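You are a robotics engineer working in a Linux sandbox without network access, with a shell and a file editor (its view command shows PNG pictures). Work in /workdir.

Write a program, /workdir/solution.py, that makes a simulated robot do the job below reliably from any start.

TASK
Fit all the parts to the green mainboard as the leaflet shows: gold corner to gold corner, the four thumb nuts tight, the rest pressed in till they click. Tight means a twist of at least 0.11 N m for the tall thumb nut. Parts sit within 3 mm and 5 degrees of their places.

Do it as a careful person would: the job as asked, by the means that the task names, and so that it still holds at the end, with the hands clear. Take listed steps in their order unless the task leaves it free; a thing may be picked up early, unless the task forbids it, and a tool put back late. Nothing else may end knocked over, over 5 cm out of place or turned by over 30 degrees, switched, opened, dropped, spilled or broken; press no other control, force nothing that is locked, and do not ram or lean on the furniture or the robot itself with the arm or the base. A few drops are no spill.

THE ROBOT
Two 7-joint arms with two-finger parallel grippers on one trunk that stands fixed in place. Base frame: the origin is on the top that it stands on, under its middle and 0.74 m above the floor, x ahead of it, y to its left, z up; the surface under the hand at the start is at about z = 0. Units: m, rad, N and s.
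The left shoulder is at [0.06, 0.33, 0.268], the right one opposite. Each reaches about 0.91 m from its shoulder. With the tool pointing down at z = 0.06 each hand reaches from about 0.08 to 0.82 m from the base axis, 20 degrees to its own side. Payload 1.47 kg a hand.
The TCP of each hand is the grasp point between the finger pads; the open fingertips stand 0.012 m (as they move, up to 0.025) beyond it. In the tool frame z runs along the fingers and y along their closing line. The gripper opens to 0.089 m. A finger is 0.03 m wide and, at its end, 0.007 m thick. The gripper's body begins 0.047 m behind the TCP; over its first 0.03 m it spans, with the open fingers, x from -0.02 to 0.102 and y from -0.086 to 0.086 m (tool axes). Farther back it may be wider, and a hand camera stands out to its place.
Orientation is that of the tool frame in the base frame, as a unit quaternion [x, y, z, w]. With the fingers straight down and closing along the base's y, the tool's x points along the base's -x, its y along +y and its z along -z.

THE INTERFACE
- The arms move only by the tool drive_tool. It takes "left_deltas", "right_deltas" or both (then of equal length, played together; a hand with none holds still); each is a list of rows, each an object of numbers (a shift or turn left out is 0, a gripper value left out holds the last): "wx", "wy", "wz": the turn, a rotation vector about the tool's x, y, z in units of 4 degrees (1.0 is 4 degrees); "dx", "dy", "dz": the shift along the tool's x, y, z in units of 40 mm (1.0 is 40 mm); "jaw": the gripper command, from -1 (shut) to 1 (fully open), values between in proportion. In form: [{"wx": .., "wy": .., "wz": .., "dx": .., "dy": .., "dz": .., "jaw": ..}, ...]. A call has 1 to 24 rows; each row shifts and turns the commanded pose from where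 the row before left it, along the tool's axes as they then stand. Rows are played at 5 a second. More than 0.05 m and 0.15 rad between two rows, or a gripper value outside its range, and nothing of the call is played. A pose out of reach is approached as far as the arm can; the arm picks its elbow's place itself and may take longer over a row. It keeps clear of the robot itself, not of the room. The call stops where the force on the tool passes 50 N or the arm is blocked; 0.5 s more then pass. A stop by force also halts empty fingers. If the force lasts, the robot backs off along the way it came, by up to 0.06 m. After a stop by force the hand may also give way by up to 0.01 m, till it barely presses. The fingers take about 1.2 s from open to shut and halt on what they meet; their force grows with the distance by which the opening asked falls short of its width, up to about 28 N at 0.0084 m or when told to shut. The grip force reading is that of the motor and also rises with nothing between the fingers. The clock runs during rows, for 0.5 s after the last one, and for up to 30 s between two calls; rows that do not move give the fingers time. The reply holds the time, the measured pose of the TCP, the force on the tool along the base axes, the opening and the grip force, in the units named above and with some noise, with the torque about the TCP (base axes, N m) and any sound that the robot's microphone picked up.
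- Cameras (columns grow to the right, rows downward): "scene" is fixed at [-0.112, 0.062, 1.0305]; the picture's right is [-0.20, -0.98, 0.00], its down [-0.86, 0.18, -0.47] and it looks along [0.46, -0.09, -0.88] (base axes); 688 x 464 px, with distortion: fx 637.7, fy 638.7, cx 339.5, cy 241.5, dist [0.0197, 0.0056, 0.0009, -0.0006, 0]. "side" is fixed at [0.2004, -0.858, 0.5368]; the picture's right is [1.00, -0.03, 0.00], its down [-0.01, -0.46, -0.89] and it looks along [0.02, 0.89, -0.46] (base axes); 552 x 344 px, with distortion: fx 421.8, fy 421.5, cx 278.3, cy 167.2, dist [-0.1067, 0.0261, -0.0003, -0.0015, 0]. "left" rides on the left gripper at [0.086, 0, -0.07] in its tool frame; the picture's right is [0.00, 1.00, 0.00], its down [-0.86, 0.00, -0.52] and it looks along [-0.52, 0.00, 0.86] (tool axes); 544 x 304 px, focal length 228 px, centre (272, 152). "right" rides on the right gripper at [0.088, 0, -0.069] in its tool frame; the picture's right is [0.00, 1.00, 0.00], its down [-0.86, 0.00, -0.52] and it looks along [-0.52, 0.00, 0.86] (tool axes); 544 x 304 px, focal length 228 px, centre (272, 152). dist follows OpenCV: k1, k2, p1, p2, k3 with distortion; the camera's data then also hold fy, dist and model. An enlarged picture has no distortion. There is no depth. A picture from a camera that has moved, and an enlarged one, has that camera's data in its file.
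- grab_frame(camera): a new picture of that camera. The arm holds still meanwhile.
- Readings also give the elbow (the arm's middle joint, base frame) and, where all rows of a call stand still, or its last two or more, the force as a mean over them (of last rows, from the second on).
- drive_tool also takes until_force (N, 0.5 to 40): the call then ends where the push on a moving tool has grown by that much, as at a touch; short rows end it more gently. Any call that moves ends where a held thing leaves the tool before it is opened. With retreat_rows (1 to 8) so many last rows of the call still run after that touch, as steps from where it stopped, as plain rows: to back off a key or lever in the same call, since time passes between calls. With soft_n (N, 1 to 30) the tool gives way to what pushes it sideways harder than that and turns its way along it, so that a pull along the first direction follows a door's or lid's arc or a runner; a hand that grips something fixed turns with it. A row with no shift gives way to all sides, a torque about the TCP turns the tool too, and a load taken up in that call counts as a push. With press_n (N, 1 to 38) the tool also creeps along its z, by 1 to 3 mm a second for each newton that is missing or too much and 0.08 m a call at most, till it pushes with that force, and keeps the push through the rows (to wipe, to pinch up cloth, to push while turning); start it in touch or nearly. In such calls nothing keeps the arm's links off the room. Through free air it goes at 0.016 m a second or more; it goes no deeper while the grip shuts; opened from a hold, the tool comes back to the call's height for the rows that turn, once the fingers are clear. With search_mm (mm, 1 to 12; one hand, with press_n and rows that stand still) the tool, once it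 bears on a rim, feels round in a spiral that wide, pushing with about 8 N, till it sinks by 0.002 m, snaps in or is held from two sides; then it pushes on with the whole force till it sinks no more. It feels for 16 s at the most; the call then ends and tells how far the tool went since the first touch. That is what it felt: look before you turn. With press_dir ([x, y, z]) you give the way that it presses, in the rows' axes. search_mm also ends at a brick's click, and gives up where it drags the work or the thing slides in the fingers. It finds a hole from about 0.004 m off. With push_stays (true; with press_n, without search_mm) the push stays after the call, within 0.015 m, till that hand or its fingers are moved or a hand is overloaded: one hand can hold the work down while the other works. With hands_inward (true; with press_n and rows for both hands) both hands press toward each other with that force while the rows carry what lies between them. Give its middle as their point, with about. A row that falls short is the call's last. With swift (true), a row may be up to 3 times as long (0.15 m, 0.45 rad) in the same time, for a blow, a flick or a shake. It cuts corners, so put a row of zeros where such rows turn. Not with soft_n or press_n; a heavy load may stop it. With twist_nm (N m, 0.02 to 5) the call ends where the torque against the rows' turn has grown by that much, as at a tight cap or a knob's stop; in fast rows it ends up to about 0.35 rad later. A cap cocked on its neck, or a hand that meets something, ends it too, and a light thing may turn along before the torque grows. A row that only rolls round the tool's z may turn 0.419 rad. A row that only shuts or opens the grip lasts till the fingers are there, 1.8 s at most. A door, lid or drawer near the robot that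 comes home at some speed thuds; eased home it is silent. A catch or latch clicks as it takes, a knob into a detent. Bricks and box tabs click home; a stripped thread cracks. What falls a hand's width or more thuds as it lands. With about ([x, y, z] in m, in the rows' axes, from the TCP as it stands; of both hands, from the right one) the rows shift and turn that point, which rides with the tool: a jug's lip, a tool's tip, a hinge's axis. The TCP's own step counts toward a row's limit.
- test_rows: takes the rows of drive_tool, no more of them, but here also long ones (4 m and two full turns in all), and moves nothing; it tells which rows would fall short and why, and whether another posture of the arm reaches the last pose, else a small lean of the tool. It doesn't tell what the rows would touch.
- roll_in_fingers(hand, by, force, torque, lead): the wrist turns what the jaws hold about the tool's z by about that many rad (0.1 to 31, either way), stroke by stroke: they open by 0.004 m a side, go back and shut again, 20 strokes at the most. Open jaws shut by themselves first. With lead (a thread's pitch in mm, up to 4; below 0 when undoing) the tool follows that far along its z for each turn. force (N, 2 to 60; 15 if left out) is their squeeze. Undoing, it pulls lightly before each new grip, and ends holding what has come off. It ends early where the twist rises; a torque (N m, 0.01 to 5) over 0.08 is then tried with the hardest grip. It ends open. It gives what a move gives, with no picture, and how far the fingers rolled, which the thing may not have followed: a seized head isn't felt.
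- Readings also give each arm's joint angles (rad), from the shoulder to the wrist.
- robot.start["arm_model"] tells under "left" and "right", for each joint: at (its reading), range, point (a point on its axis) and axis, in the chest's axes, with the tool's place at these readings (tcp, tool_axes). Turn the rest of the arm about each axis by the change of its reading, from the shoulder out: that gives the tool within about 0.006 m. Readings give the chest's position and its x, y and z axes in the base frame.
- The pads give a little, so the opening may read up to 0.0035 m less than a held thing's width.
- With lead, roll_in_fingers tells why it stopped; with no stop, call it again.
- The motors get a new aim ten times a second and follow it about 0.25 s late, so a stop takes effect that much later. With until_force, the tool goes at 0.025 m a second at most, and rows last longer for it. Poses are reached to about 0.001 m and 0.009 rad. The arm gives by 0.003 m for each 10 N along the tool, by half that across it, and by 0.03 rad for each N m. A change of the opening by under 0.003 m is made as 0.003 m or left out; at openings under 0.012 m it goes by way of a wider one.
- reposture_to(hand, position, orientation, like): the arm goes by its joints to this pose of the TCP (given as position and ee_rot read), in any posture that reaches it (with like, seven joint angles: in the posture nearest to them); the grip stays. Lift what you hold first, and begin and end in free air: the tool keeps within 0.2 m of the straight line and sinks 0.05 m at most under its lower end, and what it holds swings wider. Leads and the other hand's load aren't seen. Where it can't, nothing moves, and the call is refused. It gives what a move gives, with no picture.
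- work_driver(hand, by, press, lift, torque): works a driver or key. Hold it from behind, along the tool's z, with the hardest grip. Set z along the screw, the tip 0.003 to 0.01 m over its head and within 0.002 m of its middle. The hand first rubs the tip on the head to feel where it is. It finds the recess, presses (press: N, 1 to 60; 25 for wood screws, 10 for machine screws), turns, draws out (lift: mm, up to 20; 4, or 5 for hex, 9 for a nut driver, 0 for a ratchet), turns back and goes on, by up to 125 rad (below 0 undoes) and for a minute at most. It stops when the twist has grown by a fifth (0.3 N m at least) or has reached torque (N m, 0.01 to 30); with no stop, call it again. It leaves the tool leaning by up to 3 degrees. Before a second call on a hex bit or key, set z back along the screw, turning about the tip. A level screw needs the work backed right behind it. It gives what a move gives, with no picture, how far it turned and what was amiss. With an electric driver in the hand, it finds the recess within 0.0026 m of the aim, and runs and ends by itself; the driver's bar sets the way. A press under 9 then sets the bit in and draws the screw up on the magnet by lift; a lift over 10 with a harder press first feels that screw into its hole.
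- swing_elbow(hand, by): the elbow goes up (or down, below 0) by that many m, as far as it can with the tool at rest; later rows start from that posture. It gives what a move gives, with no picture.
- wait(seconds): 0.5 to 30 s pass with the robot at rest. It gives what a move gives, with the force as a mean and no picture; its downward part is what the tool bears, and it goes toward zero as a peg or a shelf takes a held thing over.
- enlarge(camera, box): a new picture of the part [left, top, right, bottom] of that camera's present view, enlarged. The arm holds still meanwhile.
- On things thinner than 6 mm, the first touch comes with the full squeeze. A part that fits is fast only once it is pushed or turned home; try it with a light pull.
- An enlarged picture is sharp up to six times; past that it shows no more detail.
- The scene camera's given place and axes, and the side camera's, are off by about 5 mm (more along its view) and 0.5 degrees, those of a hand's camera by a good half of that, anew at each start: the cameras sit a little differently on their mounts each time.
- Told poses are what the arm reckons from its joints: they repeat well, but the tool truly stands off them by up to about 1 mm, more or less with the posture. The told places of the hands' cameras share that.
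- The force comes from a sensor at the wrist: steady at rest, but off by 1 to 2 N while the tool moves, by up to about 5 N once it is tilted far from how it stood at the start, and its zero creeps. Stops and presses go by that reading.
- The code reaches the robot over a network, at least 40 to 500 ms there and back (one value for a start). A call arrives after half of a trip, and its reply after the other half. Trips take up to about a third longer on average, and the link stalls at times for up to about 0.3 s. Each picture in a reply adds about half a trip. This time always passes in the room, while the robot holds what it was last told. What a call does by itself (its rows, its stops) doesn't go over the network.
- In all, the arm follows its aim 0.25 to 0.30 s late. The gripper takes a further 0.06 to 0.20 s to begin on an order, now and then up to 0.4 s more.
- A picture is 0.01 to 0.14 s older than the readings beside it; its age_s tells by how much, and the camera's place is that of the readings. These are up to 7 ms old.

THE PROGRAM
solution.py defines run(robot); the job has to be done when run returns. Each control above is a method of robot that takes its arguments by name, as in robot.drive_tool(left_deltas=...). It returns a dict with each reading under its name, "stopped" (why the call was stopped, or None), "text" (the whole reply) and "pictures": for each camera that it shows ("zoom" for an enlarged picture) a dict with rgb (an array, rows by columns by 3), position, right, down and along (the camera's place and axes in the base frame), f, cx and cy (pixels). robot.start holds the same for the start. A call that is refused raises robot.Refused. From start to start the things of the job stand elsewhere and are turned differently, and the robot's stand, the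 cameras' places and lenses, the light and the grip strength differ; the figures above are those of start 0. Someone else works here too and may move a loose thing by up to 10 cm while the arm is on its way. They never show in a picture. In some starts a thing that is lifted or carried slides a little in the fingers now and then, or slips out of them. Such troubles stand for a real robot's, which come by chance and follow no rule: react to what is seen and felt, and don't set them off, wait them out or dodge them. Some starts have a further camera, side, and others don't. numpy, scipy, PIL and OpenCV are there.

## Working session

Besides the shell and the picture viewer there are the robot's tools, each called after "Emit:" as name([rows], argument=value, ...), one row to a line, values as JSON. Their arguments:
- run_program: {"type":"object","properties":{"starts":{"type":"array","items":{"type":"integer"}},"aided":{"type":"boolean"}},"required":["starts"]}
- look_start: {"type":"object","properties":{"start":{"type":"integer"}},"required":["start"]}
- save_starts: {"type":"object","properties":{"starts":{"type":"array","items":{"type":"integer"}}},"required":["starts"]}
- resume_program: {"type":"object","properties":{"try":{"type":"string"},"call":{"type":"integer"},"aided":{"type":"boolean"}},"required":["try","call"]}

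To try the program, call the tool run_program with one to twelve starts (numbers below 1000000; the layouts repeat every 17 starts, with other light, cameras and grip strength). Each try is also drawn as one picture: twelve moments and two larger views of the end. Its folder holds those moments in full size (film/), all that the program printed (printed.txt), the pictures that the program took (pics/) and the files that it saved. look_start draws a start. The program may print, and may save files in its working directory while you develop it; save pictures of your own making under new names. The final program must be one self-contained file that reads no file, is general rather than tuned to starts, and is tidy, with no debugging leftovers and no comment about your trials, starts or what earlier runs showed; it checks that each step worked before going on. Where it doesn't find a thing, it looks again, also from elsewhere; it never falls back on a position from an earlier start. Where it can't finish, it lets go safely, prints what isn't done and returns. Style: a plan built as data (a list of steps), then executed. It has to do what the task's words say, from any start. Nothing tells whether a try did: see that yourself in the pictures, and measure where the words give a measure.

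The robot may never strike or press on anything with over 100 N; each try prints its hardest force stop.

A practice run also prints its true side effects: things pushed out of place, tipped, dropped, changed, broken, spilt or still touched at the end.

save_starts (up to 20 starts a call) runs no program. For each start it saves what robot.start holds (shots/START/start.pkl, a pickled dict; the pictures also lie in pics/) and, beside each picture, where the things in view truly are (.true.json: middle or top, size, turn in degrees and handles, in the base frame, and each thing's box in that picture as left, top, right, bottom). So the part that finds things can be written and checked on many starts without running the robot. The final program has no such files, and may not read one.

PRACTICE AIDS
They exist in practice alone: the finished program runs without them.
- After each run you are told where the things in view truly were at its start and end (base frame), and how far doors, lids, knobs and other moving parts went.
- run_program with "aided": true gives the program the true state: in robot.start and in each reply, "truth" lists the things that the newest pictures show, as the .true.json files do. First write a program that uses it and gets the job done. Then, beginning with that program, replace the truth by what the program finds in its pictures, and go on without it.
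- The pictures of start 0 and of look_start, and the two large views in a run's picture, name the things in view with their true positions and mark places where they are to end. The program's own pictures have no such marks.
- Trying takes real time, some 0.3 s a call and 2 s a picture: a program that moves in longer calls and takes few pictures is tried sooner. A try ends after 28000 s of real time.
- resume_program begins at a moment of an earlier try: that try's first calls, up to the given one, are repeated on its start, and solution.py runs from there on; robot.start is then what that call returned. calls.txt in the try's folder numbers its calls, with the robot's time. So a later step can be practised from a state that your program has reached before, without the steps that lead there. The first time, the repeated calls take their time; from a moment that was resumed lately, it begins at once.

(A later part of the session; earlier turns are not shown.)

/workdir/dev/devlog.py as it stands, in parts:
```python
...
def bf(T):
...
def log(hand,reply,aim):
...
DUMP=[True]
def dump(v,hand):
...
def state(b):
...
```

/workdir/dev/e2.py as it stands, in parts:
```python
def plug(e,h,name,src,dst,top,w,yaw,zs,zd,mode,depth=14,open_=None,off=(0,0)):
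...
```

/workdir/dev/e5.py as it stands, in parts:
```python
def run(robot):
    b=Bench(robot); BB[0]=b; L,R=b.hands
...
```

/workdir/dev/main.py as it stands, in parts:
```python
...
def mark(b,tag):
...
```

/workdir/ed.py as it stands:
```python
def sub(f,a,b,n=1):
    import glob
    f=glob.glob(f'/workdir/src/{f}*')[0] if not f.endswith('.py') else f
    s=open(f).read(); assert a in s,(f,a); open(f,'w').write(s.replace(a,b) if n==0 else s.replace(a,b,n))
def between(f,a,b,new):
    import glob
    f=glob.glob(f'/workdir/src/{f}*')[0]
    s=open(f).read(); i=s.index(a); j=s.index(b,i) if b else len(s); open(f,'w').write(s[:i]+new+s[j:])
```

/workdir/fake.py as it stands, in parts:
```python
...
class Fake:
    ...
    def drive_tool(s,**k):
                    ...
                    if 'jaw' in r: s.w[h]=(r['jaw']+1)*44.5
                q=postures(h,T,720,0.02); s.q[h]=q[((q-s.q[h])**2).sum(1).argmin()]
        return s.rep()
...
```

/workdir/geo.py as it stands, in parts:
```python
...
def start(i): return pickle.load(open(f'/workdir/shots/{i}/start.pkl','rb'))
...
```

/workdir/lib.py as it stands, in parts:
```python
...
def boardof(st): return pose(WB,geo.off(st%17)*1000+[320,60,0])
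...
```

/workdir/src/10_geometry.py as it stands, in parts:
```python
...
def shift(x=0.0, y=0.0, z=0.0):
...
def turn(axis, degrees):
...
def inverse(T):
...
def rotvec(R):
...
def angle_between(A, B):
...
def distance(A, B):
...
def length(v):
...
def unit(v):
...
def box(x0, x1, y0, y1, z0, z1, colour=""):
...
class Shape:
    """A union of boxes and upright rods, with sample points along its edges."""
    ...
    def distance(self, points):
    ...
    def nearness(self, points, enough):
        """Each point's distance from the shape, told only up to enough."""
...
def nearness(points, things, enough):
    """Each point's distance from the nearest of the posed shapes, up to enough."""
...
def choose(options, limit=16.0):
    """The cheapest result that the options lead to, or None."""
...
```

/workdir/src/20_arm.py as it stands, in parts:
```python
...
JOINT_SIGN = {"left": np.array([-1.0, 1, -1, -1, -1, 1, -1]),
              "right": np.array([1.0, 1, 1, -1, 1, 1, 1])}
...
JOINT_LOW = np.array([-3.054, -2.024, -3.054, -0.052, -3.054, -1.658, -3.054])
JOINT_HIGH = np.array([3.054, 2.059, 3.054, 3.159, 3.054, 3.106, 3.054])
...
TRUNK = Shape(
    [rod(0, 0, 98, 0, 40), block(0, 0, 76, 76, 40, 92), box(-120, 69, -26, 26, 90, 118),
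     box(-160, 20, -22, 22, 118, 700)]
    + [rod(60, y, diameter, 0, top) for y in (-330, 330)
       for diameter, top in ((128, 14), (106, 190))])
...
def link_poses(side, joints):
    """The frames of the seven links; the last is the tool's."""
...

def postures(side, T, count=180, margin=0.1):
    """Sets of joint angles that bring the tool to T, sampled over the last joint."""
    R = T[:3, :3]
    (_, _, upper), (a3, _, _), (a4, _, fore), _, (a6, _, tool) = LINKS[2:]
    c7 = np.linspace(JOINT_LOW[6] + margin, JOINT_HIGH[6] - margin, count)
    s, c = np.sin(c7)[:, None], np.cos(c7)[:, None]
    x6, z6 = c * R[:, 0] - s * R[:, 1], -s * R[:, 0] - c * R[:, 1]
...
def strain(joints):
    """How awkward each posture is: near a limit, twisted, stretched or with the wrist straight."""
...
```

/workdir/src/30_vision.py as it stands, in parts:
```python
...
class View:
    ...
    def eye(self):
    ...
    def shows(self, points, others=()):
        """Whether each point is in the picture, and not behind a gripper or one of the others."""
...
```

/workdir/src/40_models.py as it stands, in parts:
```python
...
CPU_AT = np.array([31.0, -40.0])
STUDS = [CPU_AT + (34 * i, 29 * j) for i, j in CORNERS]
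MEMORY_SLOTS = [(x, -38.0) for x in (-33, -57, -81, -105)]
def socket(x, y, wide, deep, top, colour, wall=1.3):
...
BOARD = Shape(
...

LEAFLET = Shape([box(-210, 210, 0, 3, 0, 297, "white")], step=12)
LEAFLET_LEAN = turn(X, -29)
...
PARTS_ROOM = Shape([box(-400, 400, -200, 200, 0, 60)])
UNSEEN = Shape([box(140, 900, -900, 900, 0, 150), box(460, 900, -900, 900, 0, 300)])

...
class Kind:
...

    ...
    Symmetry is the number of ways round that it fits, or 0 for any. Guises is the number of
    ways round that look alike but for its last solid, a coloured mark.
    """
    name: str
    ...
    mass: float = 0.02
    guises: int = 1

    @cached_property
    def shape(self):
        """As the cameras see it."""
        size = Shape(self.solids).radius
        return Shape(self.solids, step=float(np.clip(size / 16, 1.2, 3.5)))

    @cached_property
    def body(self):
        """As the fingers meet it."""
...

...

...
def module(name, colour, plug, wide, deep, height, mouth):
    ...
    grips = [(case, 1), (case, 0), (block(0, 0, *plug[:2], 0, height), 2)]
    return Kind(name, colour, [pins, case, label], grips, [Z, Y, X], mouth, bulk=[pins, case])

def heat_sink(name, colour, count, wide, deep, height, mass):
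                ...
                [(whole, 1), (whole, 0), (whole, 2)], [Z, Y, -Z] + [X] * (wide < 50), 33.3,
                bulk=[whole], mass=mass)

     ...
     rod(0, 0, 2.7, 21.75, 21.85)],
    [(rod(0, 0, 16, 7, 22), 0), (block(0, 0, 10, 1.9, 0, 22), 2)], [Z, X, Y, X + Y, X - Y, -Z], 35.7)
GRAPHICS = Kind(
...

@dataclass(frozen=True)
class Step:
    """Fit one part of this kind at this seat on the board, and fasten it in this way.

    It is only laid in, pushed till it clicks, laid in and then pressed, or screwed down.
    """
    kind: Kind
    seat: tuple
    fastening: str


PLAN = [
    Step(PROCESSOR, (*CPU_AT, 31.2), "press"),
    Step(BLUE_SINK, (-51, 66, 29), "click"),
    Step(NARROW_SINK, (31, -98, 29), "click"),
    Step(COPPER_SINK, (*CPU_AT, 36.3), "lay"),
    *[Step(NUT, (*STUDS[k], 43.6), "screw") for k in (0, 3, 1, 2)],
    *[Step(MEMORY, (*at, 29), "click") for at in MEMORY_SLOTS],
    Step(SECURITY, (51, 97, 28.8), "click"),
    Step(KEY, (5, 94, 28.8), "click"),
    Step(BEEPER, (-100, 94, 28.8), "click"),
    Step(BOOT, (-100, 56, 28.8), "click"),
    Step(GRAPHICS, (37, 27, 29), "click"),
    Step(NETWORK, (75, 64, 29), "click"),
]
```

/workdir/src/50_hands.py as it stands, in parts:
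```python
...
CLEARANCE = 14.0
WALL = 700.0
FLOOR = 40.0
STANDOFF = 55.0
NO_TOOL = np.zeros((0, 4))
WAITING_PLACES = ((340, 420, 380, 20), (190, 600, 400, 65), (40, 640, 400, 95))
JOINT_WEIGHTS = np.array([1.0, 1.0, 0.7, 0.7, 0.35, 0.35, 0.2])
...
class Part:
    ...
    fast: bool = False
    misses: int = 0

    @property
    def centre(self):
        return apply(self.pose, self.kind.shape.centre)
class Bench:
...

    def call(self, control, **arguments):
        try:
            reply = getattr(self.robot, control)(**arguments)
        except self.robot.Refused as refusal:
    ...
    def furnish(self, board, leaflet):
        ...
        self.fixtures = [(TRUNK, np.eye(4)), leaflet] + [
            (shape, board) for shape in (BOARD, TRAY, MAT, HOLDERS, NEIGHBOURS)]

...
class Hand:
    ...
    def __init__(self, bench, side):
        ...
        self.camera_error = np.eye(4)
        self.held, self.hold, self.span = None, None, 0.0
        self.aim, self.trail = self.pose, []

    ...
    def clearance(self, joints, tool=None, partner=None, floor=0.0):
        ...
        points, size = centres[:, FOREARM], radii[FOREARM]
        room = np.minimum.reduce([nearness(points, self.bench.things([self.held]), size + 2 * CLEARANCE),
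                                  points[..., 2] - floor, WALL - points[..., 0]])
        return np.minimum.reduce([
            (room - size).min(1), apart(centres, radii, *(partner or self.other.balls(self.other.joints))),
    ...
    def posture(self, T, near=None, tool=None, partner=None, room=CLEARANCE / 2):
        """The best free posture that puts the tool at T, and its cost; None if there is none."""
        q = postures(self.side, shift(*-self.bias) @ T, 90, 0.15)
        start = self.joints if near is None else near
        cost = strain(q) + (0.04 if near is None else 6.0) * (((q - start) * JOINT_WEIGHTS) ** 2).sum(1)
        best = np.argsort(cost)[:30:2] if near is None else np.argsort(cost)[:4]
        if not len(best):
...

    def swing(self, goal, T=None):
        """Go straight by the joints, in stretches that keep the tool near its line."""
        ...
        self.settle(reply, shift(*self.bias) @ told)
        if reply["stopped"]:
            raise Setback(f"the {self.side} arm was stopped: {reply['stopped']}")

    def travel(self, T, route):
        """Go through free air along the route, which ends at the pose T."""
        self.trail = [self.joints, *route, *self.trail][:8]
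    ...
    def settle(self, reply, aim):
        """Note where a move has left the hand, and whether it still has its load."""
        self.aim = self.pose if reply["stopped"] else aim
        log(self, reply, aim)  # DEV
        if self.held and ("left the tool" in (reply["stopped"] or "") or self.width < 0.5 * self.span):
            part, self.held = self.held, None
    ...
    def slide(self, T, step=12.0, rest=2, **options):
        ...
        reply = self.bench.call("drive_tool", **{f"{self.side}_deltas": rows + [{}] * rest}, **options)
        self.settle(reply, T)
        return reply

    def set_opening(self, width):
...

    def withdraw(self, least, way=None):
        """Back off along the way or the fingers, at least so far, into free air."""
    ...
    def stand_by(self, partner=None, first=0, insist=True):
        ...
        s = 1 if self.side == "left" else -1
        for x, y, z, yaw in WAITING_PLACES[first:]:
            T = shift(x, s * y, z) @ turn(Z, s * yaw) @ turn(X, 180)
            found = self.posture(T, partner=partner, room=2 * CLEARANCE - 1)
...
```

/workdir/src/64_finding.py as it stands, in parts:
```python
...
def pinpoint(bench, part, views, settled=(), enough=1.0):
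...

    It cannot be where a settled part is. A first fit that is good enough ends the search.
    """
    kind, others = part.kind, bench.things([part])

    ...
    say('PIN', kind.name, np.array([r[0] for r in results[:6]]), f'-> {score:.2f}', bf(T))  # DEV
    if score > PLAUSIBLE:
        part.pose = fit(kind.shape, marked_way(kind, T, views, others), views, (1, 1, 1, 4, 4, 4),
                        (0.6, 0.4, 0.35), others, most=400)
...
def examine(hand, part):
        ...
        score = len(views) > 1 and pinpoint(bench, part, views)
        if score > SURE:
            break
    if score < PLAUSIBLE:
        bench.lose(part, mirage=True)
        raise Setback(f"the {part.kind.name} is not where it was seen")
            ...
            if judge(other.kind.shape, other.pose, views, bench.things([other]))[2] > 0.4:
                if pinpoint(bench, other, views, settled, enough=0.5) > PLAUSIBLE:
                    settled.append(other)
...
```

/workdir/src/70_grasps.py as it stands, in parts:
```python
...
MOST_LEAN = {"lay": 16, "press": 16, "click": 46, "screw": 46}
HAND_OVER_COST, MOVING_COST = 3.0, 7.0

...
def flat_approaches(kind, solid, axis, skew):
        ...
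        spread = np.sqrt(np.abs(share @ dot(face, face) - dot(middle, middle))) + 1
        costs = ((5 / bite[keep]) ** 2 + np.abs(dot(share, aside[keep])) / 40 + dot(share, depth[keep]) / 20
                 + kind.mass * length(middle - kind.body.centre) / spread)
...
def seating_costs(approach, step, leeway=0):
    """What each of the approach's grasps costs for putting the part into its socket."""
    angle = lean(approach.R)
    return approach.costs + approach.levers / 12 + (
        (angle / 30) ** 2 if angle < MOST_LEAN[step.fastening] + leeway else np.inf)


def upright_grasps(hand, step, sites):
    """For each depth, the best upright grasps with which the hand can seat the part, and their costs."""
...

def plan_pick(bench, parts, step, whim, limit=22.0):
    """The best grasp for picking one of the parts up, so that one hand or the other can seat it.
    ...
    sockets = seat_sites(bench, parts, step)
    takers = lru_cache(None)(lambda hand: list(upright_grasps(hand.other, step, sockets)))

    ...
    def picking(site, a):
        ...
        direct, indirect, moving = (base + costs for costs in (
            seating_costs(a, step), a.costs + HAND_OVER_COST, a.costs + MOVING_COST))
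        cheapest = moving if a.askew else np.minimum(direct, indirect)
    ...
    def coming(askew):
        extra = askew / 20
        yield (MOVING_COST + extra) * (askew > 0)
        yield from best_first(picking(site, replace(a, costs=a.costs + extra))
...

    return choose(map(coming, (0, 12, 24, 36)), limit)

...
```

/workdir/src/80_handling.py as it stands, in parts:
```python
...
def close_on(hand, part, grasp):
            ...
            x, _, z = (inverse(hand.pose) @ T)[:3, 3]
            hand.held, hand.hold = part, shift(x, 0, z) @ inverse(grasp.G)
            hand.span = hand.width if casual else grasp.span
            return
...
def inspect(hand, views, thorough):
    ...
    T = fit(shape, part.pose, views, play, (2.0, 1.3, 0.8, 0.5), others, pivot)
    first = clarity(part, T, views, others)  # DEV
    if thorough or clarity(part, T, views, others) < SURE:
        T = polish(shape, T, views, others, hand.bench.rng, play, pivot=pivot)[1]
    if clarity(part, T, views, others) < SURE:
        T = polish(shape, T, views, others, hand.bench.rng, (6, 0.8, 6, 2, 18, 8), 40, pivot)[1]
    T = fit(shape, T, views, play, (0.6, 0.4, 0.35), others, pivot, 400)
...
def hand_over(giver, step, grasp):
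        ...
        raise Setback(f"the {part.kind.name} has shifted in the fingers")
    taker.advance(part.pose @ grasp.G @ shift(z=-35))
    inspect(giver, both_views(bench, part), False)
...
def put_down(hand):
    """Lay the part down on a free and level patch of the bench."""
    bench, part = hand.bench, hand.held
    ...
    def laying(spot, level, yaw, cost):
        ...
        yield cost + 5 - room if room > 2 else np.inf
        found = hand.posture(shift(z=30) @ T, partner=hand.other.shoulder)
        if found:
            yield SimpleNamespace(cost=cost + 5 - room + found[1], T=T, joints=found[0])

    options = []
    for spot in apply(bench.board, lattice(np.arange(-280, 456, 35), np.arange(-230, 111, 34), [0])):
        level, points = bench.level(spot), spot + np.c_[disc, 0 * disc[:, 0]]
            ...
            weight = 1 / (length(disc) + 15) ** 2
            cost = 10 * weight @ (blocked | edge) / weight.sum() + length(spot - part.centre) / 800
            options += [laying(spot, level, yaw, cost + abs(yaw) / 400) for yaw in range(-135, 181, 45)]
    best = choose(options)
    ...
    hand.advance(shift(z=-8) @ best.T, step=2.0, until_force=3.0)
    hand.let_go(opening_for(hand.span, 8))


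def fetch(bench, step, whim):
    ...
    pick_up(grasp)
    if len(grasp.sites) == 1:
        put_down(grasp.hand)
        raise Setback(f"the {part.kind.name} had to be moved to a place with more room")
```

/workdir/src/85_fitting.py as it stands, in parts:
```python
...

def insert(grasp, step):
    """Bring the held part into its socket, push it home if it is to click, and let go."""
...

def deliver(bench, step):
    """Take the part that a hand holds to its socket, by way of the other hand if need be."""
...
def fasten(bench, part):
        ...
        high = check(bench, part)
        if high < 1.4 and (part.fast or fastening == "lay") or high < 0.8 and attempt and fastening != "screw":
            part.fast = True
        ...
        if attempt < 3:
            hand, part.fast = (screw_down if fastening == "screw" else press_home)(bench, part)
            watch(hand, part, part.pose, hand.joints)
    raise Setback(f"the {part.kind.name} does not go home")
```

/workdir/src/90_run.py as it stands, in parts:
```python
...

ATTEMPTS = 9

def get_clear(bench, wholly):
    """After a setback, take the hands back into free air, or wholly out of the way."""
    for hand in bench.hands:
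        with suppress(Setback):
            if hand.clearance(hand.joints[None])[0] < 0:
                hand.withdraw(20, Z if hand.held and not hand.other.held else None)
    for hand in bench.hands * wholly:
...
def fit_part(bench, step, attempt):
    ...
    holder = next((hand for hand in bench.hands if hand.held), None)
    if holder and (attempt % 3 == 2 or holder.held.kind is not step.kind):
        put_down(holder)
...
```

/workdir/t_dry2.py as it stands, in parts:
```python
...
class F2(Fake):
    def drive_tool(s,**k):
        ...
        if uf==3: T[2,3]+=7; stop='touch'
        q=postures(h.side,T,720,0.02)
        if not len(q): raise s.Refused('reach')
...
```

View /workdir/v/a.png

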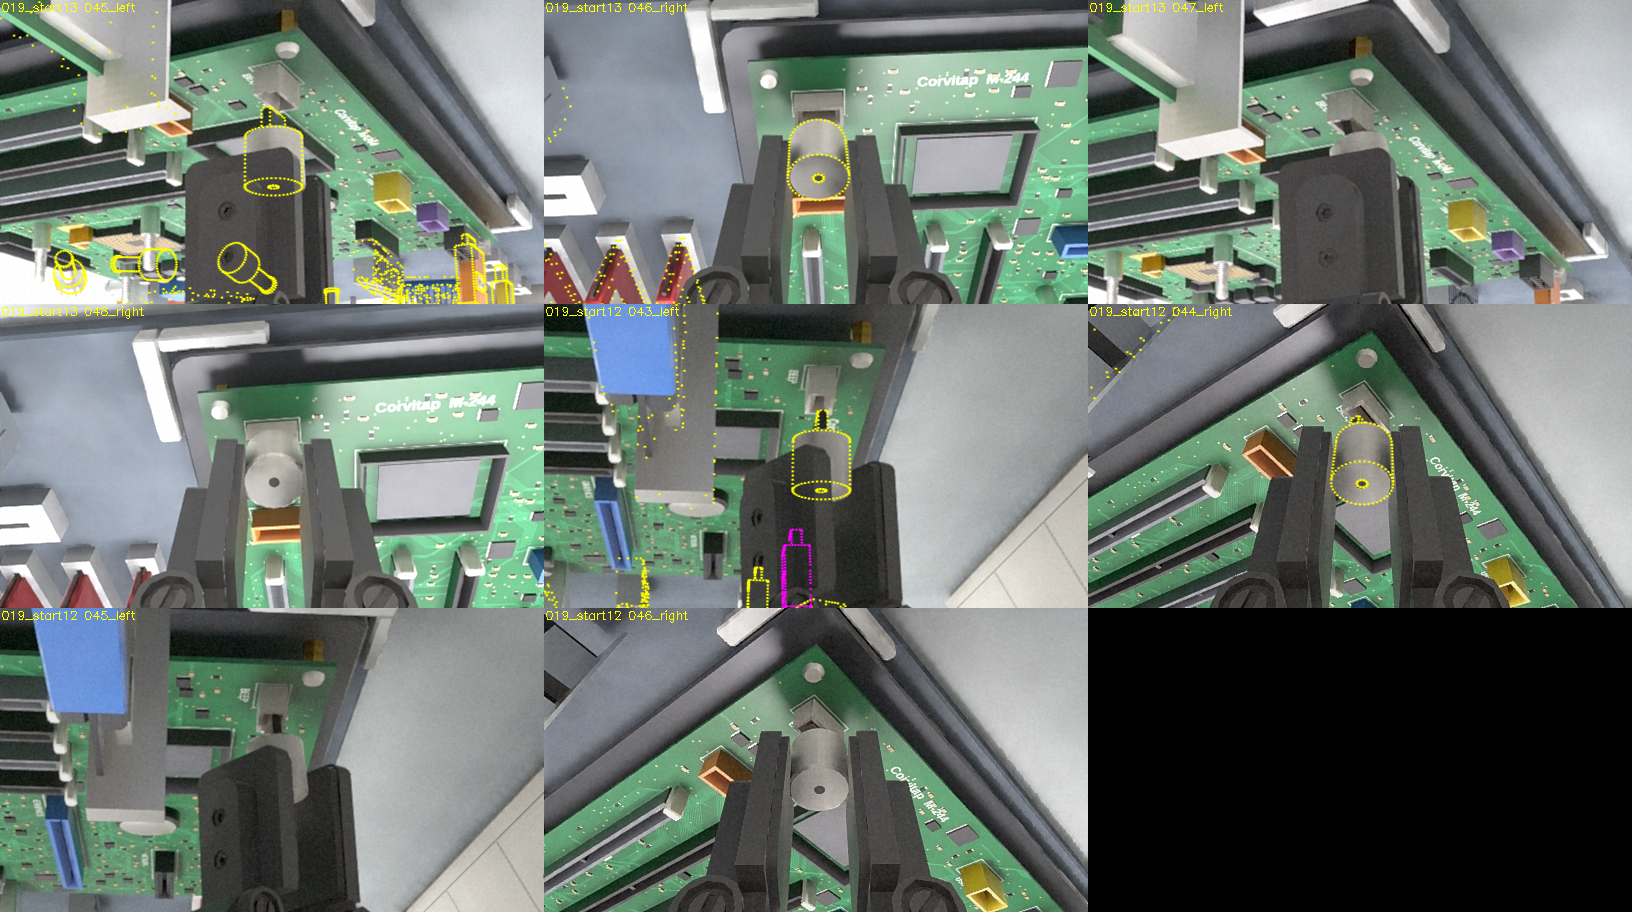

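```bash
cd /workdir && cp -r src src_bak_019 && cat > /tmp/e.py <<'EOF'
from ed import *
# ---- arm
sub('20','''def postures(side, T, count=180, margin=0.1):
    """Sets of joint angles that bring the tool to T, sampled over the last joint."""''','''def postures(side, T, last=np.linspace(-2.9, 2.9, 90), margin=0.15):
    """Sets of joint angles that bring the tool to T, for these angles of the last joint."""''')
sub('20','''    c7 = np.linspace(JOINT_LOW[6] + margin, JOINT_HIGH[6] - margin, count)
''','''    c7 = last * JOINT_SIGN[side][6]
''')
# ---- models
sub('40','''LEAFLET = Shape([box(-210''','''WALLS = Shape([box(-900, -630, -1000, 700, 0, 1200), box(-900, 1500, 425, 700, 0, 1200)])

LEAFLET = Shape([box(-210''')
sub('40','''UNSEEN = Shape([box(140, 900, -900, 900, 0, 150), box(460, 900, -900, 900, 0, 300)])''',
'''UNSEEN = Shape([box(x, 1000, y, 1000, 0, top) for x, y, top in (
    (140, -900, 150), (460, -900, 300), (690, -900, 1200), (-900, 580, 1200))])''')
sub('40','''    ways round that look alike but for its last solid, a coloured mark.
''','''    ways round that look alike but for its last solid, a coloured mark. Least is the merit that
    a close look at it must reach; it is higher for those that other things resemble.
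''')
sub('40','''    guises: int = 1

''','''    guises: int = 1
    least: float = 0.25

''')
sub('40','''    @property
    def pitch(self):''','''    @cached_property
    def blade(self):
        """The way along its plug, of length 0 for a square plug and 1 for a thin one."""
        extent = Shape(self.solids[:1]).extent[:2]
        return np.eye(3)[extent.argmax()] * (1 - extent.min() / extent.max())

    @property
    def pitch(self):''')
sub('40','''[Z, Y, X], mouth, bulk=[pins, case])''','''[Z, Y, X], mouth, bulk=[pins, case],
                least=0.36)''')
sub('40','''                bulk=[whole], mass=mass)''','''                bulk=[whole], mass=mass, least=0.38)''')
sub('40','''[Z, X, Y, X + Y, X - Y, -Z], 35.7)''','''[Z, X, Y, X + Y, X - Y, -Z], 35.7,
    least=0.45)''')
between('40','''@dataclass(frozen=True)
class Step:''',None,'''@dataclass(frozen=True)
class Step:
    """Fit one part of this kind at this seat on the board, as this picture of the leaflet shows.

    It is only laid in, pushed till it clicks, laid in and then pressed, or screwed down.
    """
    picture: int
    kind: Kind
    seat: tuple
    fastening: str


PLAN = [
    Step(2, PROCESSOR, (*CPU_AT, 31.2), "press"),
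    Step(3, BLUE_SINK, (-51, 66, 29.3), "click"),
    Step(3, NARROW_SINK, (31, -98, 29.3), "click"),
    Step(4, COPPER_SINK, (*CPU_AT, 36.3), "lay"),
    *[Step(5, NUT, (*STUDS[k], 43.6), "screw") for k in (0, 3, 1, 2)],
    *[Step(6, MEMORY, (*at, 29.2), "click") for at in MEMORY_SLOTS],
    Step(7, SECURITY, (51, 97, 29.1), "click"),
    Step(7, KEY, (5, 94, 29.1), "click"),
    Step(7, BEEPER, (-99.7, 94, 29.8), "click"),
    Step(7, BOOT, (-100, 56, 29.1), "click"),
    Step(8, GRAPHICS, (37, 27, 29.6), "click"),
    Step(8, NETWORK, (75, 64, 30), "click"),
]
''')
# ---- hands
sub('50','WALL = 700.0\n','')
sub('50','''WAITING_PLACES = ((340, 420, 380, 20), (190, 600, 400, 65), (40, 640, 400, 95))''',
'''WAITING_PLACES = ((340, 420, 380, 20, 0), (190, 600, 400, 65, 0), (330, 400, 600, 15, 45),
                  (40, 640, 400, 95, 0))''')
sub('50','''    misses: int = 0
''','''    misses: int = 0
    moves: int = 0
''')
sub('50','(BOARD, TRAY, MAT, HOLDERS, NEIGHBOURS)]','(BOARD, TRAY, MAT, HOLDERS, NEIGHBOURS, WALLS)]')
sub('50','''        self.held, self.hold, self.span = None, None, 0.0
        self.aim, self.trail = self.pose, []''','''        self.held, self.hold, self.span, self.setbacks = None, None, 0.0, 0
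        self.aim, self.trail, self.refused = self.pose, [], []''')
sub('50','''        room = np.minimum.reduce([nearness(points, self.bench.things([self.held]), size + 2 * CLEARANCE),
                                  points[..., 2] - floor, WALL - points[..., 0]])
''','''        room = np.minimum(nearness(points, self.bench.things([self.held]), size + 2 * CLEARANCE),
                          points[..., 2] - floor)
''')
between('50','''        q = postures(self.side, shift(*-self.bias) @ T, 90, 0.15)''','''        best = np.argsort(cost)[:30:2]''','''        start, pull = (self.joints, 0.04) if near is None else (near, 6.0)

        def rated(*last):
            q = postures(self.side, shift(*-self.bias) @ T, *last)
            return q, (strain(q) + pull * (((q - start) * JOINT_WEIGHTS) ** 2).sum(1)
                       + sum(2.0 * (np.abs(q - goal).max(1) < 0.2) for goal in self.refused))

        q, cost = rated()
        if near is not None and len(q):
            finer, costs = rated(q[cost.argmin(), 6] + np.arange(-12, 13) * 0.005)
            q, cost = np.vstack([q, finer[costs.argmin()]]), np.r_[cost, costs.min()]
''')
between('50','''    def swing(self, goal, T=None):''','''    def travel(self''','''    def swing(self, goal, T=None, halvings=2):
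        """Go straight by the joints, in stretches that keep the tool near its line."""
        way = np.linspace(self.joints, goal, 15)
        tool = link_poses(self.side, way)[:, 6]
        p = tool[:, :3, 3]
        told = tool[-1] if T is None else shift(*-self.bias) @ T
        reply = None
        if (length(p - np.linspace(p[0], p[-1], 15)).max() < 110 and np.abs(goal - way[0])[:6].max() < 1.7
                and p[:, 2].min() > min(p[0, 2], p[-1, 2]) - 25):
            try:
                reply = self.bench.call(
                    "reposture_to", hand=self.side, position=(told[:3, 3] / 1000).tolist(),
                    orientation=Rotation.from_matrix(told[:3, :3]).as_quat().tolist(), like=goal.tolist())
            except Setback:
                say('REFUSED', self.side, halvings, way[0].round(3).tolist(), goal.round(3).tolist(), 'other', self.other.joints.round(3).tolist())  # DEV
                halvings -= 1
                if halvings < 0:
                    self.refused.append(goal)
                    raise
        if reply is None:
            self.swing(way[7], None, halvings)
            return self.swing(goal, T, halvings)
        self.settle(reply, shift(*self.bias) @ told)
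        if np.abs(self.joints - goal).max() > 0.15: say('OFF GOAL', (self.joints - goal).round(2))  # DEV
        if reply["stopped"]:
            raise Setback(f"the {self.side} arm was stopped: {reply['stopped']}")

''')
sub('50','''        self.aim = self.pose if reply["stopped"] else aim
        log(self, reply, aim)  # DEV
        if self.held and ("left the tool" in (reply["stopped"] or "") or self.width < 0.5 * self.span):''',
'''        stopped = reply["stopped"] or ""
        self.aim = self.pose if stopped and "row's line" not in stopped else aim
        log(self, reply, aim)  # DEV
        if self.held and ("left the tool" in stopped or self.width < 0.5 * self.span):''')
sub('50','''        self.settle(reply, T)
        return reply
''','''        if reply["stopped"]:
            gone = unit(way) * (unit(way) @ (self.pose - self.aim)[:3, 3])
            T = self.pose if length(twist) > 0.03 else shift(*gone) @ self.aim
        self.settle(reply, T)
''')
sub('50','''    def withdraw(self, least, way=None):''','''    def adjust(self, T, **options):
        """Advance to where a new look at a held part calls for; a great turn needs a new plan."""
        if angle_between(self.aim, T) > 10:
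            raise Setback("the part has turned in the fingers")
        return self.advance(T, **options)

    def withdraw(self, least, way=None):''')
sub('50','''        for x, y, z, yaw in WAITING_PLACES[first:]:
            T = shift(x, s * y, z) @ turn(Z, s * yaw) @ turn(X, 180)''','''        for x, y, z, yaw, pitch in WAITING_PLACES[first:]:
            T = shift(x, s * y, z) @ turn(Z, s * yaw) @ turn(Y, -pitch) @ turn(X, 180)''')
EOF
python /tmp/e.py; sed -i 's/postures(h,T,720,0.02)/postures(h,T,np.linspace(-3.03,3.03,720),0.02)/' fake.py; sed -i 's/postures(h.side,T,720,0.02)/postures(h.side,T,np.linspace(-3.03,3.03,720),0.02)/' t_dry2.py
cat > /tmp/w.py <<'EOF'
exec(open('fake.py').read())
for st in range(17):
    r=Fake(st); b=Bench(r); BB[0]=b; out=[]
    for fx in (0,1):
        if fx: b.furnish(boardof(st),(LEAFLET_ROOM,boardof(st)))
        else: b.fixtures=[(TRUNK,np.eye(4)),(UNSEEN,np.eye(4))]
        for h in b.hands:
            s=1 if h.side=='left' else -1
            o=''
            for x,y,z,yaw,pitch in WAITING_PLACES:
                T=shift(x,s*y,z)@turn(Z,s*yaw)@turn(Y,-pitch)@turn(X,180); f=h.posture(T,partner=h.other.shoulder,room=27)
                o+=f' {f[1]:.1f}' if f else '  - '
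                if st==0 and f and fx: print(h.side,f[0].round(2),link_poses(h.side,f[0])[3][:3,3])
            out.append(o)
    print(st,geo.off(st)*1000,' | '.join(out), np.degrees(rotvec(boardof(st)[:3,:3]))[2])
EOF
python /tmp/w.py
```

```text
left [-0.18 -0.6  -0.09  2.14 -0.05  1.6   0.1 ] [-61.95 312.82 538.99]
left [-0.12 -0.95 -0.03  1.99 -0.11  1.32  0.1 ] [-145.85  306.93  481.77]
right [-0.47 -0.6   0.1   2.14  0.06  1.6  -0.03] [ -47.7  -269.33  538.79]
right [-1.23 -0.57  0.07  2.06  0.04  1.65 -0.03] [  25.63 -222.63  543.49]
right [-0.42 -0.95  0.04  1.99  0.12  1.32 -0.1 ] [-128.67 -243.65  481.43]
right [-1.61 -0.53 -0.02  2.03 -0.01  1.63  0.03] [  63.21 -227.81  547.56]
0 [  0. -50.   0.]  0.0  -  0.3  -  |  0.0 0.0 0.3 0.0 |  0.0  -  0.3  -  |  0.0 0.0 0.3 0.0 -89.99999999999999
1 [ 0. 50.  0.]  0.0  -  0.3  -  |  0.1 0.2 0.3 0.2 |  0.0 0.1 0.3  -  |   -  0.2 0.3 0.2 -89.99999999999999
2 [-50.   0.   0.]  0.0  -  0.3  -  |  0.1 0.2 0.3 0.3 |  0.0  -  0.3  -  |   -  0.2 0.3 0.3 -89.99999999999999
3 [-50.   0.   0.]  0.1  -  0.3  -  |  0.1 0.2 0.4 0.3 |  0.1  -  0.3  -  |   -  0.2 0.4 0.3 -89.99999999999999
4 [ 0. 50.  0.]  0.0  -  0.3  -  |  0.1 0.2 0.4 0.3 |  0.0 0.1 0.3  -  |   -  0.2 0.4 0.3 -89.99999999999999
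5 [-50.   0.   0.]  0.0  -  0.3  -  |  0.1 0.2 0.3 0.3 |  0.0  -  0.3  -  |   -  0.2 0.3 0.3 -89.99999999999999
6 [-50.   0.   0.]  0.0  -  0.3  -  |  0.1 0.2 0.4 0.3 |  0.0  -  0.3  -  |   -  0.2 0.4 0.3 -89.99999999999999
7 [ 0. 50.  0.]  0.1  -  0.3  -  |  0.1 0.2 0.3 0.3 |  0.1 0.1 0.3  -  |   -  0.2 0.3 0.3 -89.99999999999999
8 [  0. -50.   0.]  0.1  -  0.3  -  |  0.1 0.2 0.3 0.3 |  0.1  -  0.3  -  |  0.1 0.2 0.3 0.3 -89.99999999999999
9 [-50.   0.   0.]  0.0  -  0.3  -  |  0.0 0.0 0.3 0.0 |  0.0  -  0.3  -  |   -  0.0 0.3 0.0 -89.99999999999999
10 [   0. -100.    0.]  0.1  -  0.3  -  |  0.0 0.0 0.3 0.0 |  0.1  -  0.3  -  |  0.0 0.0 0.3 0.0 -89.99999999999999
11 [ 0. 50.  0.]  0.1  -  0.3  -  |  0.1 0.1 0.3 0.2 |  0.1 0.2 0.3  -  |   -  0.1 0.3 0.2 -89.99999999999999
12 [-50.   0.   0.]  0.1  -  0.3  -  |  0.1 0.0 0.3 0.0 |  0.1  -  0.3  -  |   -  0.0 0.3 0.0 -89.99999999999999
13 [ 0. 50.  0.]  0.1  -  0.3  -  |  0.1 0.1 0.3 0.2 |  0.1 0.2 0.3  -  |   -  0.1 0.3 0.2 -89.99999999999999
14 [0. 0. 0.]  0.1  -  0.3  -  |  0.1 0.2 0.4 0.3 |  0.1  -  0.3  -  |   -  0.2 0.4 0.3 -89.99999999999999
15 [ 0. 50.  0.]  0.1  -  0.3  -  |  0.1 0.2 0.3 0.3 |  0.1 0.2 0.3  -  |   -  0.2 0.3 0.3 -89.99999999999999
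16 [  0. -50.   0.]  0.1  -  0.3  -  |  0.0 0.0 0.3 0.0 |  0.1  -  0.3  -  |  0.0 0.0 0.3 0.0 -89.99999999999999
```

```bash
cd /workdir && cat > /tmp/e.py <<'EOF'
from ed import *
sub('50','''(190, 600, 400, 65, 0), (330, 400, 600, 15, 45),
                  (40, 640, 400, 95, 0))''','''(190, 600, 400, 65, 0), (40, 640, 400, 95, 0),
                  (330, 400, 600, 15, 45))''')
# ---- finding
sub('64','''    if score > PLAUSIBLE:
        part.pose = fit(kind.shape, marked_way(kind, T, views, others), views, (1, 1, 1, 4, 4, 4),''','''    if score > kind.least:
        local = inverse(bench.board) @ T
        if kind is BEEPER and local[2, 2] > 0.9 and HOLDERS.distance(local[:3, 3]) < 2:
            T = T @ turn(Z, -np.degrees(np.arctan2(local[1, 0], local[0, 0])))
        part.pose = fit(kind.shape, marked_way(kind, T, views, others), views, (1, 1, 1, 4, 4, 4),''')
sub('64','''    It cannot be where a settled part is. A first fit that is good enough ends the search.
''','''    It cannot be where a settled part is. A first fit that is good enough ends the search.
    A holder hides the beeper's plug, but keeps it square with the board.
''')
sub('64','''        if score > SURE:
            break
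    if score < PLAUSIBLE:
''','''        if score > part.kind.least + 0.13:
            break
    if score <= part.kind.least:
''')
sub('64','settled, enough=0.5) > PLAUSIBLE:','settled, enough=0.5) > other.kind.least:')
# ---- grasps
sub('70','HAND_OVER_COST, MOVING_COST = 3.0, 7.0','HAND_OVER_COST, MOVING_COST = 3.0, 8.5')
sub('70','costs = ((5 / bite[keep]) ** 2','costs = ((5.5 / bite[keep]) ** 2')
sub('70','''    """What each of the approach's grasps costs for putting the part into its socket."""
    angle = lean(approach.R)
    return approach.costs + approach.levers / 12 + (''','''    """What each of the approach's grasps costs for putting the part into its socket.

    Under a push, a part tips easily if the jaws close along its plug.
    """
    angle = lean(approach.R)
    tipping = 3 * abs(approach.R[:, 1] @ step.kind.blade) * (step.fastening == "click")
    return approach.costs + approach.levers / 12 + tipping + (''')
sub('70','''    takers = lru_cache''','''    moving_cost = MOVING_COST + 3 * max(part.moves for part in parts)
    takers = lru_cache''')
sub('70','a.costs + HAND_OVER_COST, a.costs + MOVING_COST))','a.costs + HAND_OVER_COST, a.costs + moving_cost))')
sub('70','yield (MOVING_COST + extra) * (askew > 0)','yield (moving_cost + extra) * (askew > 0)')
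sub('70','def plan_pick(bench, parts, step, whim, limit=22.0):','def plan_pick(bench, parts, step, whim):')
sub('70','return choose(map(coming, (0, 12, 24, 36)), limit)','return choose(map(coming, (0, 12, 24, 36)), moving_cost + 15)')
# ---- handling
sub('80','''            hand.held, hand.hold = part, shift(x, 0, z) @ inverse(grasp.G)
''','''            hand.held, hand.hold, hand.setbacks = part, shift(x, 0, z) @ inverse(grasp.G), 0
''')
sub('80','''    first = clarity(part, T, views, others)  # DEV
''','''    first = clarity(part, T, views, others)  # DEV
    if thorough and part.kind is BEEPER:
        spun = [fit(shape, T @ turn(Z, a), views, play, others=others, pivot=pivot) for a in range(30, 180, 30)]
        T = max([T] + spun, key=lambda P: clarity(part, P, views, others) + 0.04 * (P is T))
''')
sub('80','''    taker.advance(part.pose @ grasp.G @ shift(z=-35))''','''    taker.adjust(part.pose @ grasp.G @ shift(z=-35))''')
sub('80','''        found = hand.posture(shift(z=30) @ T, partner=hand.other.shoulder)
        if found:
            yield SimpleNamespace(cost=cost + 5 - room + found[1], T=T, joints=found[0])
''','''        found = hand.posture(shift(z=30) @ T, partner=hand.other.shoulder)
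        cost += 5 - room + found[1] if found else np.inf
        yield cost
        second = hand.other.posture(shift(z=30) @ T @ turn(Z, 90), None, NO_TOOL, hand.shoulder)
        yield SimpleNamespace(cost=cost + (second[1] if second else 2), T=T, joints=found[0])
''')
sub('80','''    """Lay the part down on a free and level patch of the bench."""''','''    """Lay the part down on a free and level patch of the bench, if possible within both hands' reach."""''')
sub('80','''            cost = 10 * weight @ (blocked | edge) / weight.sum() + length(spot - part.centre) / 800
''','''            cost = (10 * weight @ (blocked | edge) / weight.sum() + abs(spot[1]) / 400
                    + part.moves * bench.rng.random())
''')
sub('80','''    hand.let_go(opening_for(hand.span, 8))
''','''    part.moves += 1
    hand.let_go(opening_for(hand.span, 8))
''')
sub('80','''    if len(grasp.sites) == 1:
        put_down(grasp.hand)''','''    if grasp.approach.askew:
        put_down(grasp.hand)''')
# ---- fitting
between('85','def insert(grasp, step):','def deliver(','''def line_up(hand, point):
    """Nudge the hand sideways till its part is right over the point."""
    for _ in range(4):
        miss = (point - hand.held.pose[:3, 3])[:2]
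        if length(miss) > 0.35:
            hand.advance(shift(*0.7 * miss) @ hand.aim, step=1.0)


def insert(grasp, step):
    """Bring the held part into its socket, push it home if it is to click, and let go."""
    hand, site, depth = grasp.hand, grasp.sites[0], socket_depth(step)
    bench, part, seat = hand.bench, hand.held, site.T

    def over(height):
        return shift(z=height) @ seat @ inverse(hand.hold)

    hand.enter(over(depth + 15), grasp.joints[0], Z)
    watch(hand, part, seat, grasp.joints[0])
    inspect(hand, both_views(bench, part), True)
    opening = site.exact(inverse(hand.hold), hand.span)[1] or opening_for(hand.span, 2.5)
    hand.adjust(over(part.pose[2, 3] - seat[2, 3]))
    clicks = bench.clicks
    for attempt in range(5):
        hand.adjust(over(depth + 4))
        inspect(hand, board_views(bench, part), attempt > 0)
        hand.adjust(over(depth + 2), step=1.0)
        line_up(hand, seat[:3, 3] + bench.rng.normal(0, 0.2 * attempt, 3))
        hand.advance(shift(z=-depth - 8) @ hand.aim, step=0.8, until_force=6.0)
        say('DOWN', np.array(misfit(bench, part, step)), bf(part.pose), depth)  # DEV
        if step.fastening == "click":
            forces = (15, 22, 29)[:2 + (attempt > 1)] * int(misfit(bench, part, step)[0] < 2)
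            part.fast = bench.clicks > clicks or push(hand, forces, over(0)[2, 3])
            say('PUSHED', part.fast, np.array(misfit(bench, part, step)))  # DEV
            if part.fast:
                break
            inspect(hand, board_views(bench, part), True)
        if misfit(bench, part, step)[1] < max(depth - 2.2, 2.8):
            break
        hand.slide(shift(z=depth + 4 - misfit(bench, part, step)[1]) @ hand.aim, step=2.0)
    else:
        hand.withdraw(20, Z)
        raise Setback(f"the {part.kind.name} does not go in")
    part.step = step
    hand.let_go(opening)


''')
sub('85','''        if high < 1.4 and (part.fast''','''        if high < 1.5 and (part.fast''')
sub('85','''            hand, part.fast = (screw_down if fastening == "screw" else press_home)(bench, part)
''','''            hand, fast = (screw_down if fastening == "screw" else press_home)(bench, part)
            part.fast |= fast
''')
# ---- run
sub('90','ATTEMPTS = 9','ATTEMPTS = 8')
sub('90','''    for hand in bench.hands:
        with suppress(Setback):
            if hand.clearance''','''    for hand in bench.hands:
        hand.setbacks += 1
        with suppress(Setback):
            if hand.clearance''')
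sub('90','(attempt % 3 == 2 or holder.held.kind is not step.kind)','(holder.setbacks > 2 or holder.held.kind is not step.kind)')
between('90','def run(robot):',None,'''def carry_out(bench, steps):
    """Do the steps, picture by picture; what fails is tried again after its picture's other steps.

    Return the steps that are not done.
    """
    remaining = list(steps)
    for picture in sorted({step.picture for step in steps}):
        for _ in range(2):
            for step in [step for step in remaining if step.picture == picture]:
                mark(bench, PLAN.index(step))  # DEV
                if persevere(bench, partial(fit_part, bench, step)):
                    remaining.remove(step)
        if any(step.picture == picture for step in remaining):
            if GO_ON: continue  # DEV
            break
    return remaining


def run(robot):
    bench, remaining = Bench(robot), PLAN
    BB[0] = bench  # DEV
    if persevere(bench, lambda attempt: get_bearings(bench)):
        persevere(bench, lambda attempt: search(bench, lambda: len(bench.parts) == len(PLAN)))
        remaining = carry_out(bench, PLAN)
    for hand in bench.hands:
        persevere(bench, lambda attempt: hand.held and put_down(hand))
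    for hand in bench.hands:
        persevere(bench, lambda attempt: hand.stand_by())
    print("not done: " + ", ".join(step.kind.name for step in remaining) if remaining else "all parts are fitted")
''')
EOF
python /tmp/e.py
cat > dev/main.py <<'EOF'
def dev_restore(robot,f):
    s,cams=pickle.load(open(f,'rb')); robot.start.setdefault('pictures',{})
    b=Bench(robot); BB[0]=b; b.cameras=cams; b.camera_error=s['camera_error']; b.traces=s['traces']
    b.furnish(s['board'],(LEAFLET,s['leaflet'][0]) if s['leaflet'] else (LEAFLET_ROOM,s['board']))
    b.parts=[Part(KINDS[k],T,None if i is None else PLAN[i],f) for (k,T,i),f in zip(s['parts'],s['fast'])]
    for h,d in zip(b.hands,s['hands']):
        h.__dict__.update(d); h.held=None if d['held'] is None else b.parts[d['held']]
    return b
def run(robot):
    global ATTEMPTS,GO_ON; ATTEMPTS=TRIES; GO_ON=True
    try:
        if RESUME: b=dev_restore(robot,RESUME)
        else:
            b=Bench(robot); BB[0]=b
            persevere(b,lambda a:get_bearings(b)); persevere(b,lambda a:search(b,lambda:len(b.parts)==len(PLAN)))
        bad=[PLAN.index(s) for s in carry_out(b,[PLAN[i] for i in STEPS])]
        mark(b,'end')
        for hand in b.hands: persevere(b,lambda a:hand.held and put_down(hand))
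        for hand in b.hands: persevere(b,lambda a:hand.stand_by())
        import resource
        print('failed',bad,'clock',b.reply['clock'],'cpu',round(time.process_time()),'MB',resource.getrusage(0).ru_maxrss//1024)
    except Exception:
        say(traceback.format_exc()); print(traceback.format_exc()[-600:])
EOF
cat >> dev/devlog.py <<'EOF'
GO_ON=False; CALLS=[0]
def mark(b,tag):
    say('=====',tag,'clock',b.reply['clock'],'pic',NN[0],'call',CALLS[0])
    if DUMP[0]: pickle.dump((state(b),{k:{**c,'rgb':np.zeros_like(c['rgb'])[...,:1]} for k,c in b.cameras.items()}),open(f'state_{tag}.pk','wb'))
EOF
cat > /tmp/e.py <<'EOF'
from ed import *
sub('50','''    def call(self, control, **arguments):
''','''    def call(self, control, **arguments):
        CALLS[0] += 1  # DEV
''')
EOF
python /tmp/e.py; grep -n "Step(\|Step\b" t_*.py | head -3; time python t_dry2.py 'runs/014*'
```

```text
 3 0 proces ok cpu4 sim79 PICK left c5.3 [Site, Site] tilt 13/15 38.0 [45.0, 47.0] [ 0.  -7.6  4.5] | SETBACK no room for the left hand to come near 0 | PICK left c5.6 [Site, Site] tilt 15/15 38.0 [50.0, 47.0] [7.6 0.  4.5] | VIEW right 4.7 2
 3 5 thumb  ok cpu15 sim298 PICK right c8.2 [Site, Sharing] tilt 35/90 42.0 [54.0, 52.0] [13. -9. 21.] | TAKE c1.1 tilt 15 20.0 [-5.8  -1.55 26.6 ] | MEET 2.9 [183.7  89.8 133.7] r[ 17.2 -36.3 -49.2]
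 3 7 thumb  ok cpu52 sim378 PICK left c9.0 [Site, Sharing] tilt 51/135 11.0 [23.0, 21.0] [ 2.28 -8.5  22.4 ] | SETBACK no free way for the right arm to a place where it can wait 0 | PICK left c9.0 [Site, Sharing] tilt 51/135 11.0 [23.0, 21.0] [ 2.28 -8.5  22.4 ] | SETBACK no free way for the right arm to a place where it can wait 0 | PICK left c9.2 [Site, Sharing] tilt 51/135 11.0 [23.0, 21.0] [ 2.28 -8.5  22.4 ] | SETBACK no free way for the r
 3 14 beeper ok cpu17 sim121 PICK left c21.2 [Site] tilt 18/90 18.769036974007278 [30.769036974007278] [ 2.9  -2.43 30.64] | SETBACK the beeper had to be moved to a place with more room 0 | PICK left c6.9 [Site, Sharing] tilt 11/90 16.0 [28.0, 26.0] [ 0.  -3.2 -2. ] | TAKE c1.6 tilt 15 16.0 [-11.2   0.   17.5] | MEET 2.6 [163.1  90.7 142.1] r[33.1 33.  73.7]
3 sim 2007 calls 764
 6 5 thumb  ok cpu19 sim271 PICK left c5.9 [Site, Site] tilt 47/45 20.0 [27.0, 29.0] [ 5.2 -3.  29.4]
 6 6 thumb  ok cpu26 sim276 PICK left c8.5 [Site, Sharing] tilt 21/90 42.0 [54.0, 52.0] [10.  9. 21.] | TAKE c1.3 tilt 15 20.0 [-7.73  2.07 25.2 ] | MEET 2.9 [157.1  86.1 133.8] r[ -52.     2.6 -137.8]
 6 14 beeper ok cpu16 sim119 PICK left c9.3 [Site] tilt 14/75 16.0 [28.0] [-3.2  0.  13. ] | SETBACK the beeper has been put down, to be taken anew 0 | PICK left c6.4 [Site, Sharing] tilt 8/90 16.0 [28.0, 26.0] [-3.2  0.  -2. ] | TAKE c1.8 tilt 0 16.0 [ 0.   0.  17.5] | MEET 2.4 [162.4  87.4 142.5] r[ 66.2  21.  159.8]
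6 sim 1878 calls 688
 8 6 thumb  ok cpu13 sim283 PICK left c6.1 [Site, Sharing] tilt 21/60 11.0 [23.0, 21.0] [ 2.86 -1.65  2.8 ] | TAKE c0.9 tilt 15 20.0 [ 1.73 -1.   29.4 ] | MEET 1.8 [222.   37.2 130.8] r[ -32.3   -2.5 -148.7]
 8 12 securi ok cpu12 sim75 PICK right c11.7 [Site] tilt 24/50 26.844979491735845 [33.84497949173584] [ 0.98  3.   16.81] | SETBACK the security module had to be moved to a place with more room 0 | PICK right c4.6 [Site, Site] tilt 41/15 18.7 [30.7, 27.7] [ 0.  -1.  21.4]
8 sim 1789 calls 627
10 sim 1727 calls 599
11 7 thumb  ok cpu11 sim327 PICK left c10.8 [Site] tilt 24/75 20.0 [32.0] [ 0.  0. 28.] | SETBACK no free way for the right arm to a place where it can wait 0 | PICK left c11.0 [Site] tilt 21/75 22.47371568612474 [34.47371568612474] [-1.88  0.75 33.63] | SETBACK the thumb nut had to be moved to a place with more room 0 | PICK left c4.0 [Site, Site] tilt 37/45 20.0 [32.0, 29.0] [ 3.86 -1.04 25.2 ]
11 sim 1938 calls 699
12 0 proces ok cpu6 sim118 PICK left c5.3 [Site, Site] tilt 13/15 38.0 [50.0, 47.0] [ 0.  -7.6  4.5] | SETBACK no room for the left hand to come near 0 | PICK left c5.6 [Site, Site] tilt 13/15 38.0 [50.0, 47.0] [ 0.  -7.6  4.5] | SETBACK no room for the left hand to come near 0 | PICK left c5.7 [Site, Site] tilt 16/15 38.0 [45.0, 47.0] [7.6 0.  4.5] | SETBACK no room for the left hand to come near 0 | PICK left c6.0 [Site, Site] tilt 13/15 38.
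12 7 thumb  ok cpu14 sim291 PICK left c9.5 [Site, Sharing] tilt 50/150 11.0 [18.0, 21.0] [10.63 -2.85 11.2 ] | TAKE c0.7 tilt 0 20.0 [ 0. -2. 28.] | MEET 4.2 [-181.5   90.5  144.6] r[-102.    13.3 -132.9]
12 sim 1875 calls 689
13 12 securi ok cpu5 sim92 PICK right c10.1 [Site] tilt 2/90 18.7 [25.7] [ 0.  -2.  28.6] | SETBACK the security module has been put down, to be taken anew 0 | PICK right c5.0 [Site, Sharing] tilt 2/90 18.7 [30.7, 28.7] [ 0.  -4.   2.2] | TAKE c0.8 tilt 0 9.6 [-1.87  0.   21.4 ] | MEET 2.2 [229.6  40.2 219. ] r[ 35.1 -35.2 -85. ]
13 sim 1846 calls 680
16 12 securi ok cpu10 sim99 PICK right c17.2 [Site] tilt 0/90 23.28124071334839 [27.28124071334839] [-4.49  0.   40.13] | SETBACK the security module had to be moved to a place with more room 0 | PICK left c5.4 [Site, Sharing] tilt 0/90 18.7 [30.7, 28.7] [ 0.  -4.  -0.2] | TAKE c0.7 tilt 0 9.6 [-1.87  0.   21.4 ] | MEET 2.1 [219.1  39.4 139. ] r[35.2 35.2 85. ]
16 14 beeper ok cpu12 sim112 PICK right c9.2 [Site] tilt 6/90 16.0 [28.0] [-4.64  1.24 17.5 ] | SETBACK the beeper has been put down, to be taken anew 0 | PICK right c6.5 [Site, Sharing] tilt 9/90 16.0 [28.0, 26.0] [-3.2  0.  -2. ] | TAKE c1.7 tilt 0 16.0 [ 0.   0.  17.5] | MEET 2.3 [-202.2   37.   222.5] r[-14.2 -44.7   5.9]
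16 sim 1865 calls 670
real	4m45.001s
user	8m57.282s
sys	0m2.966s
```

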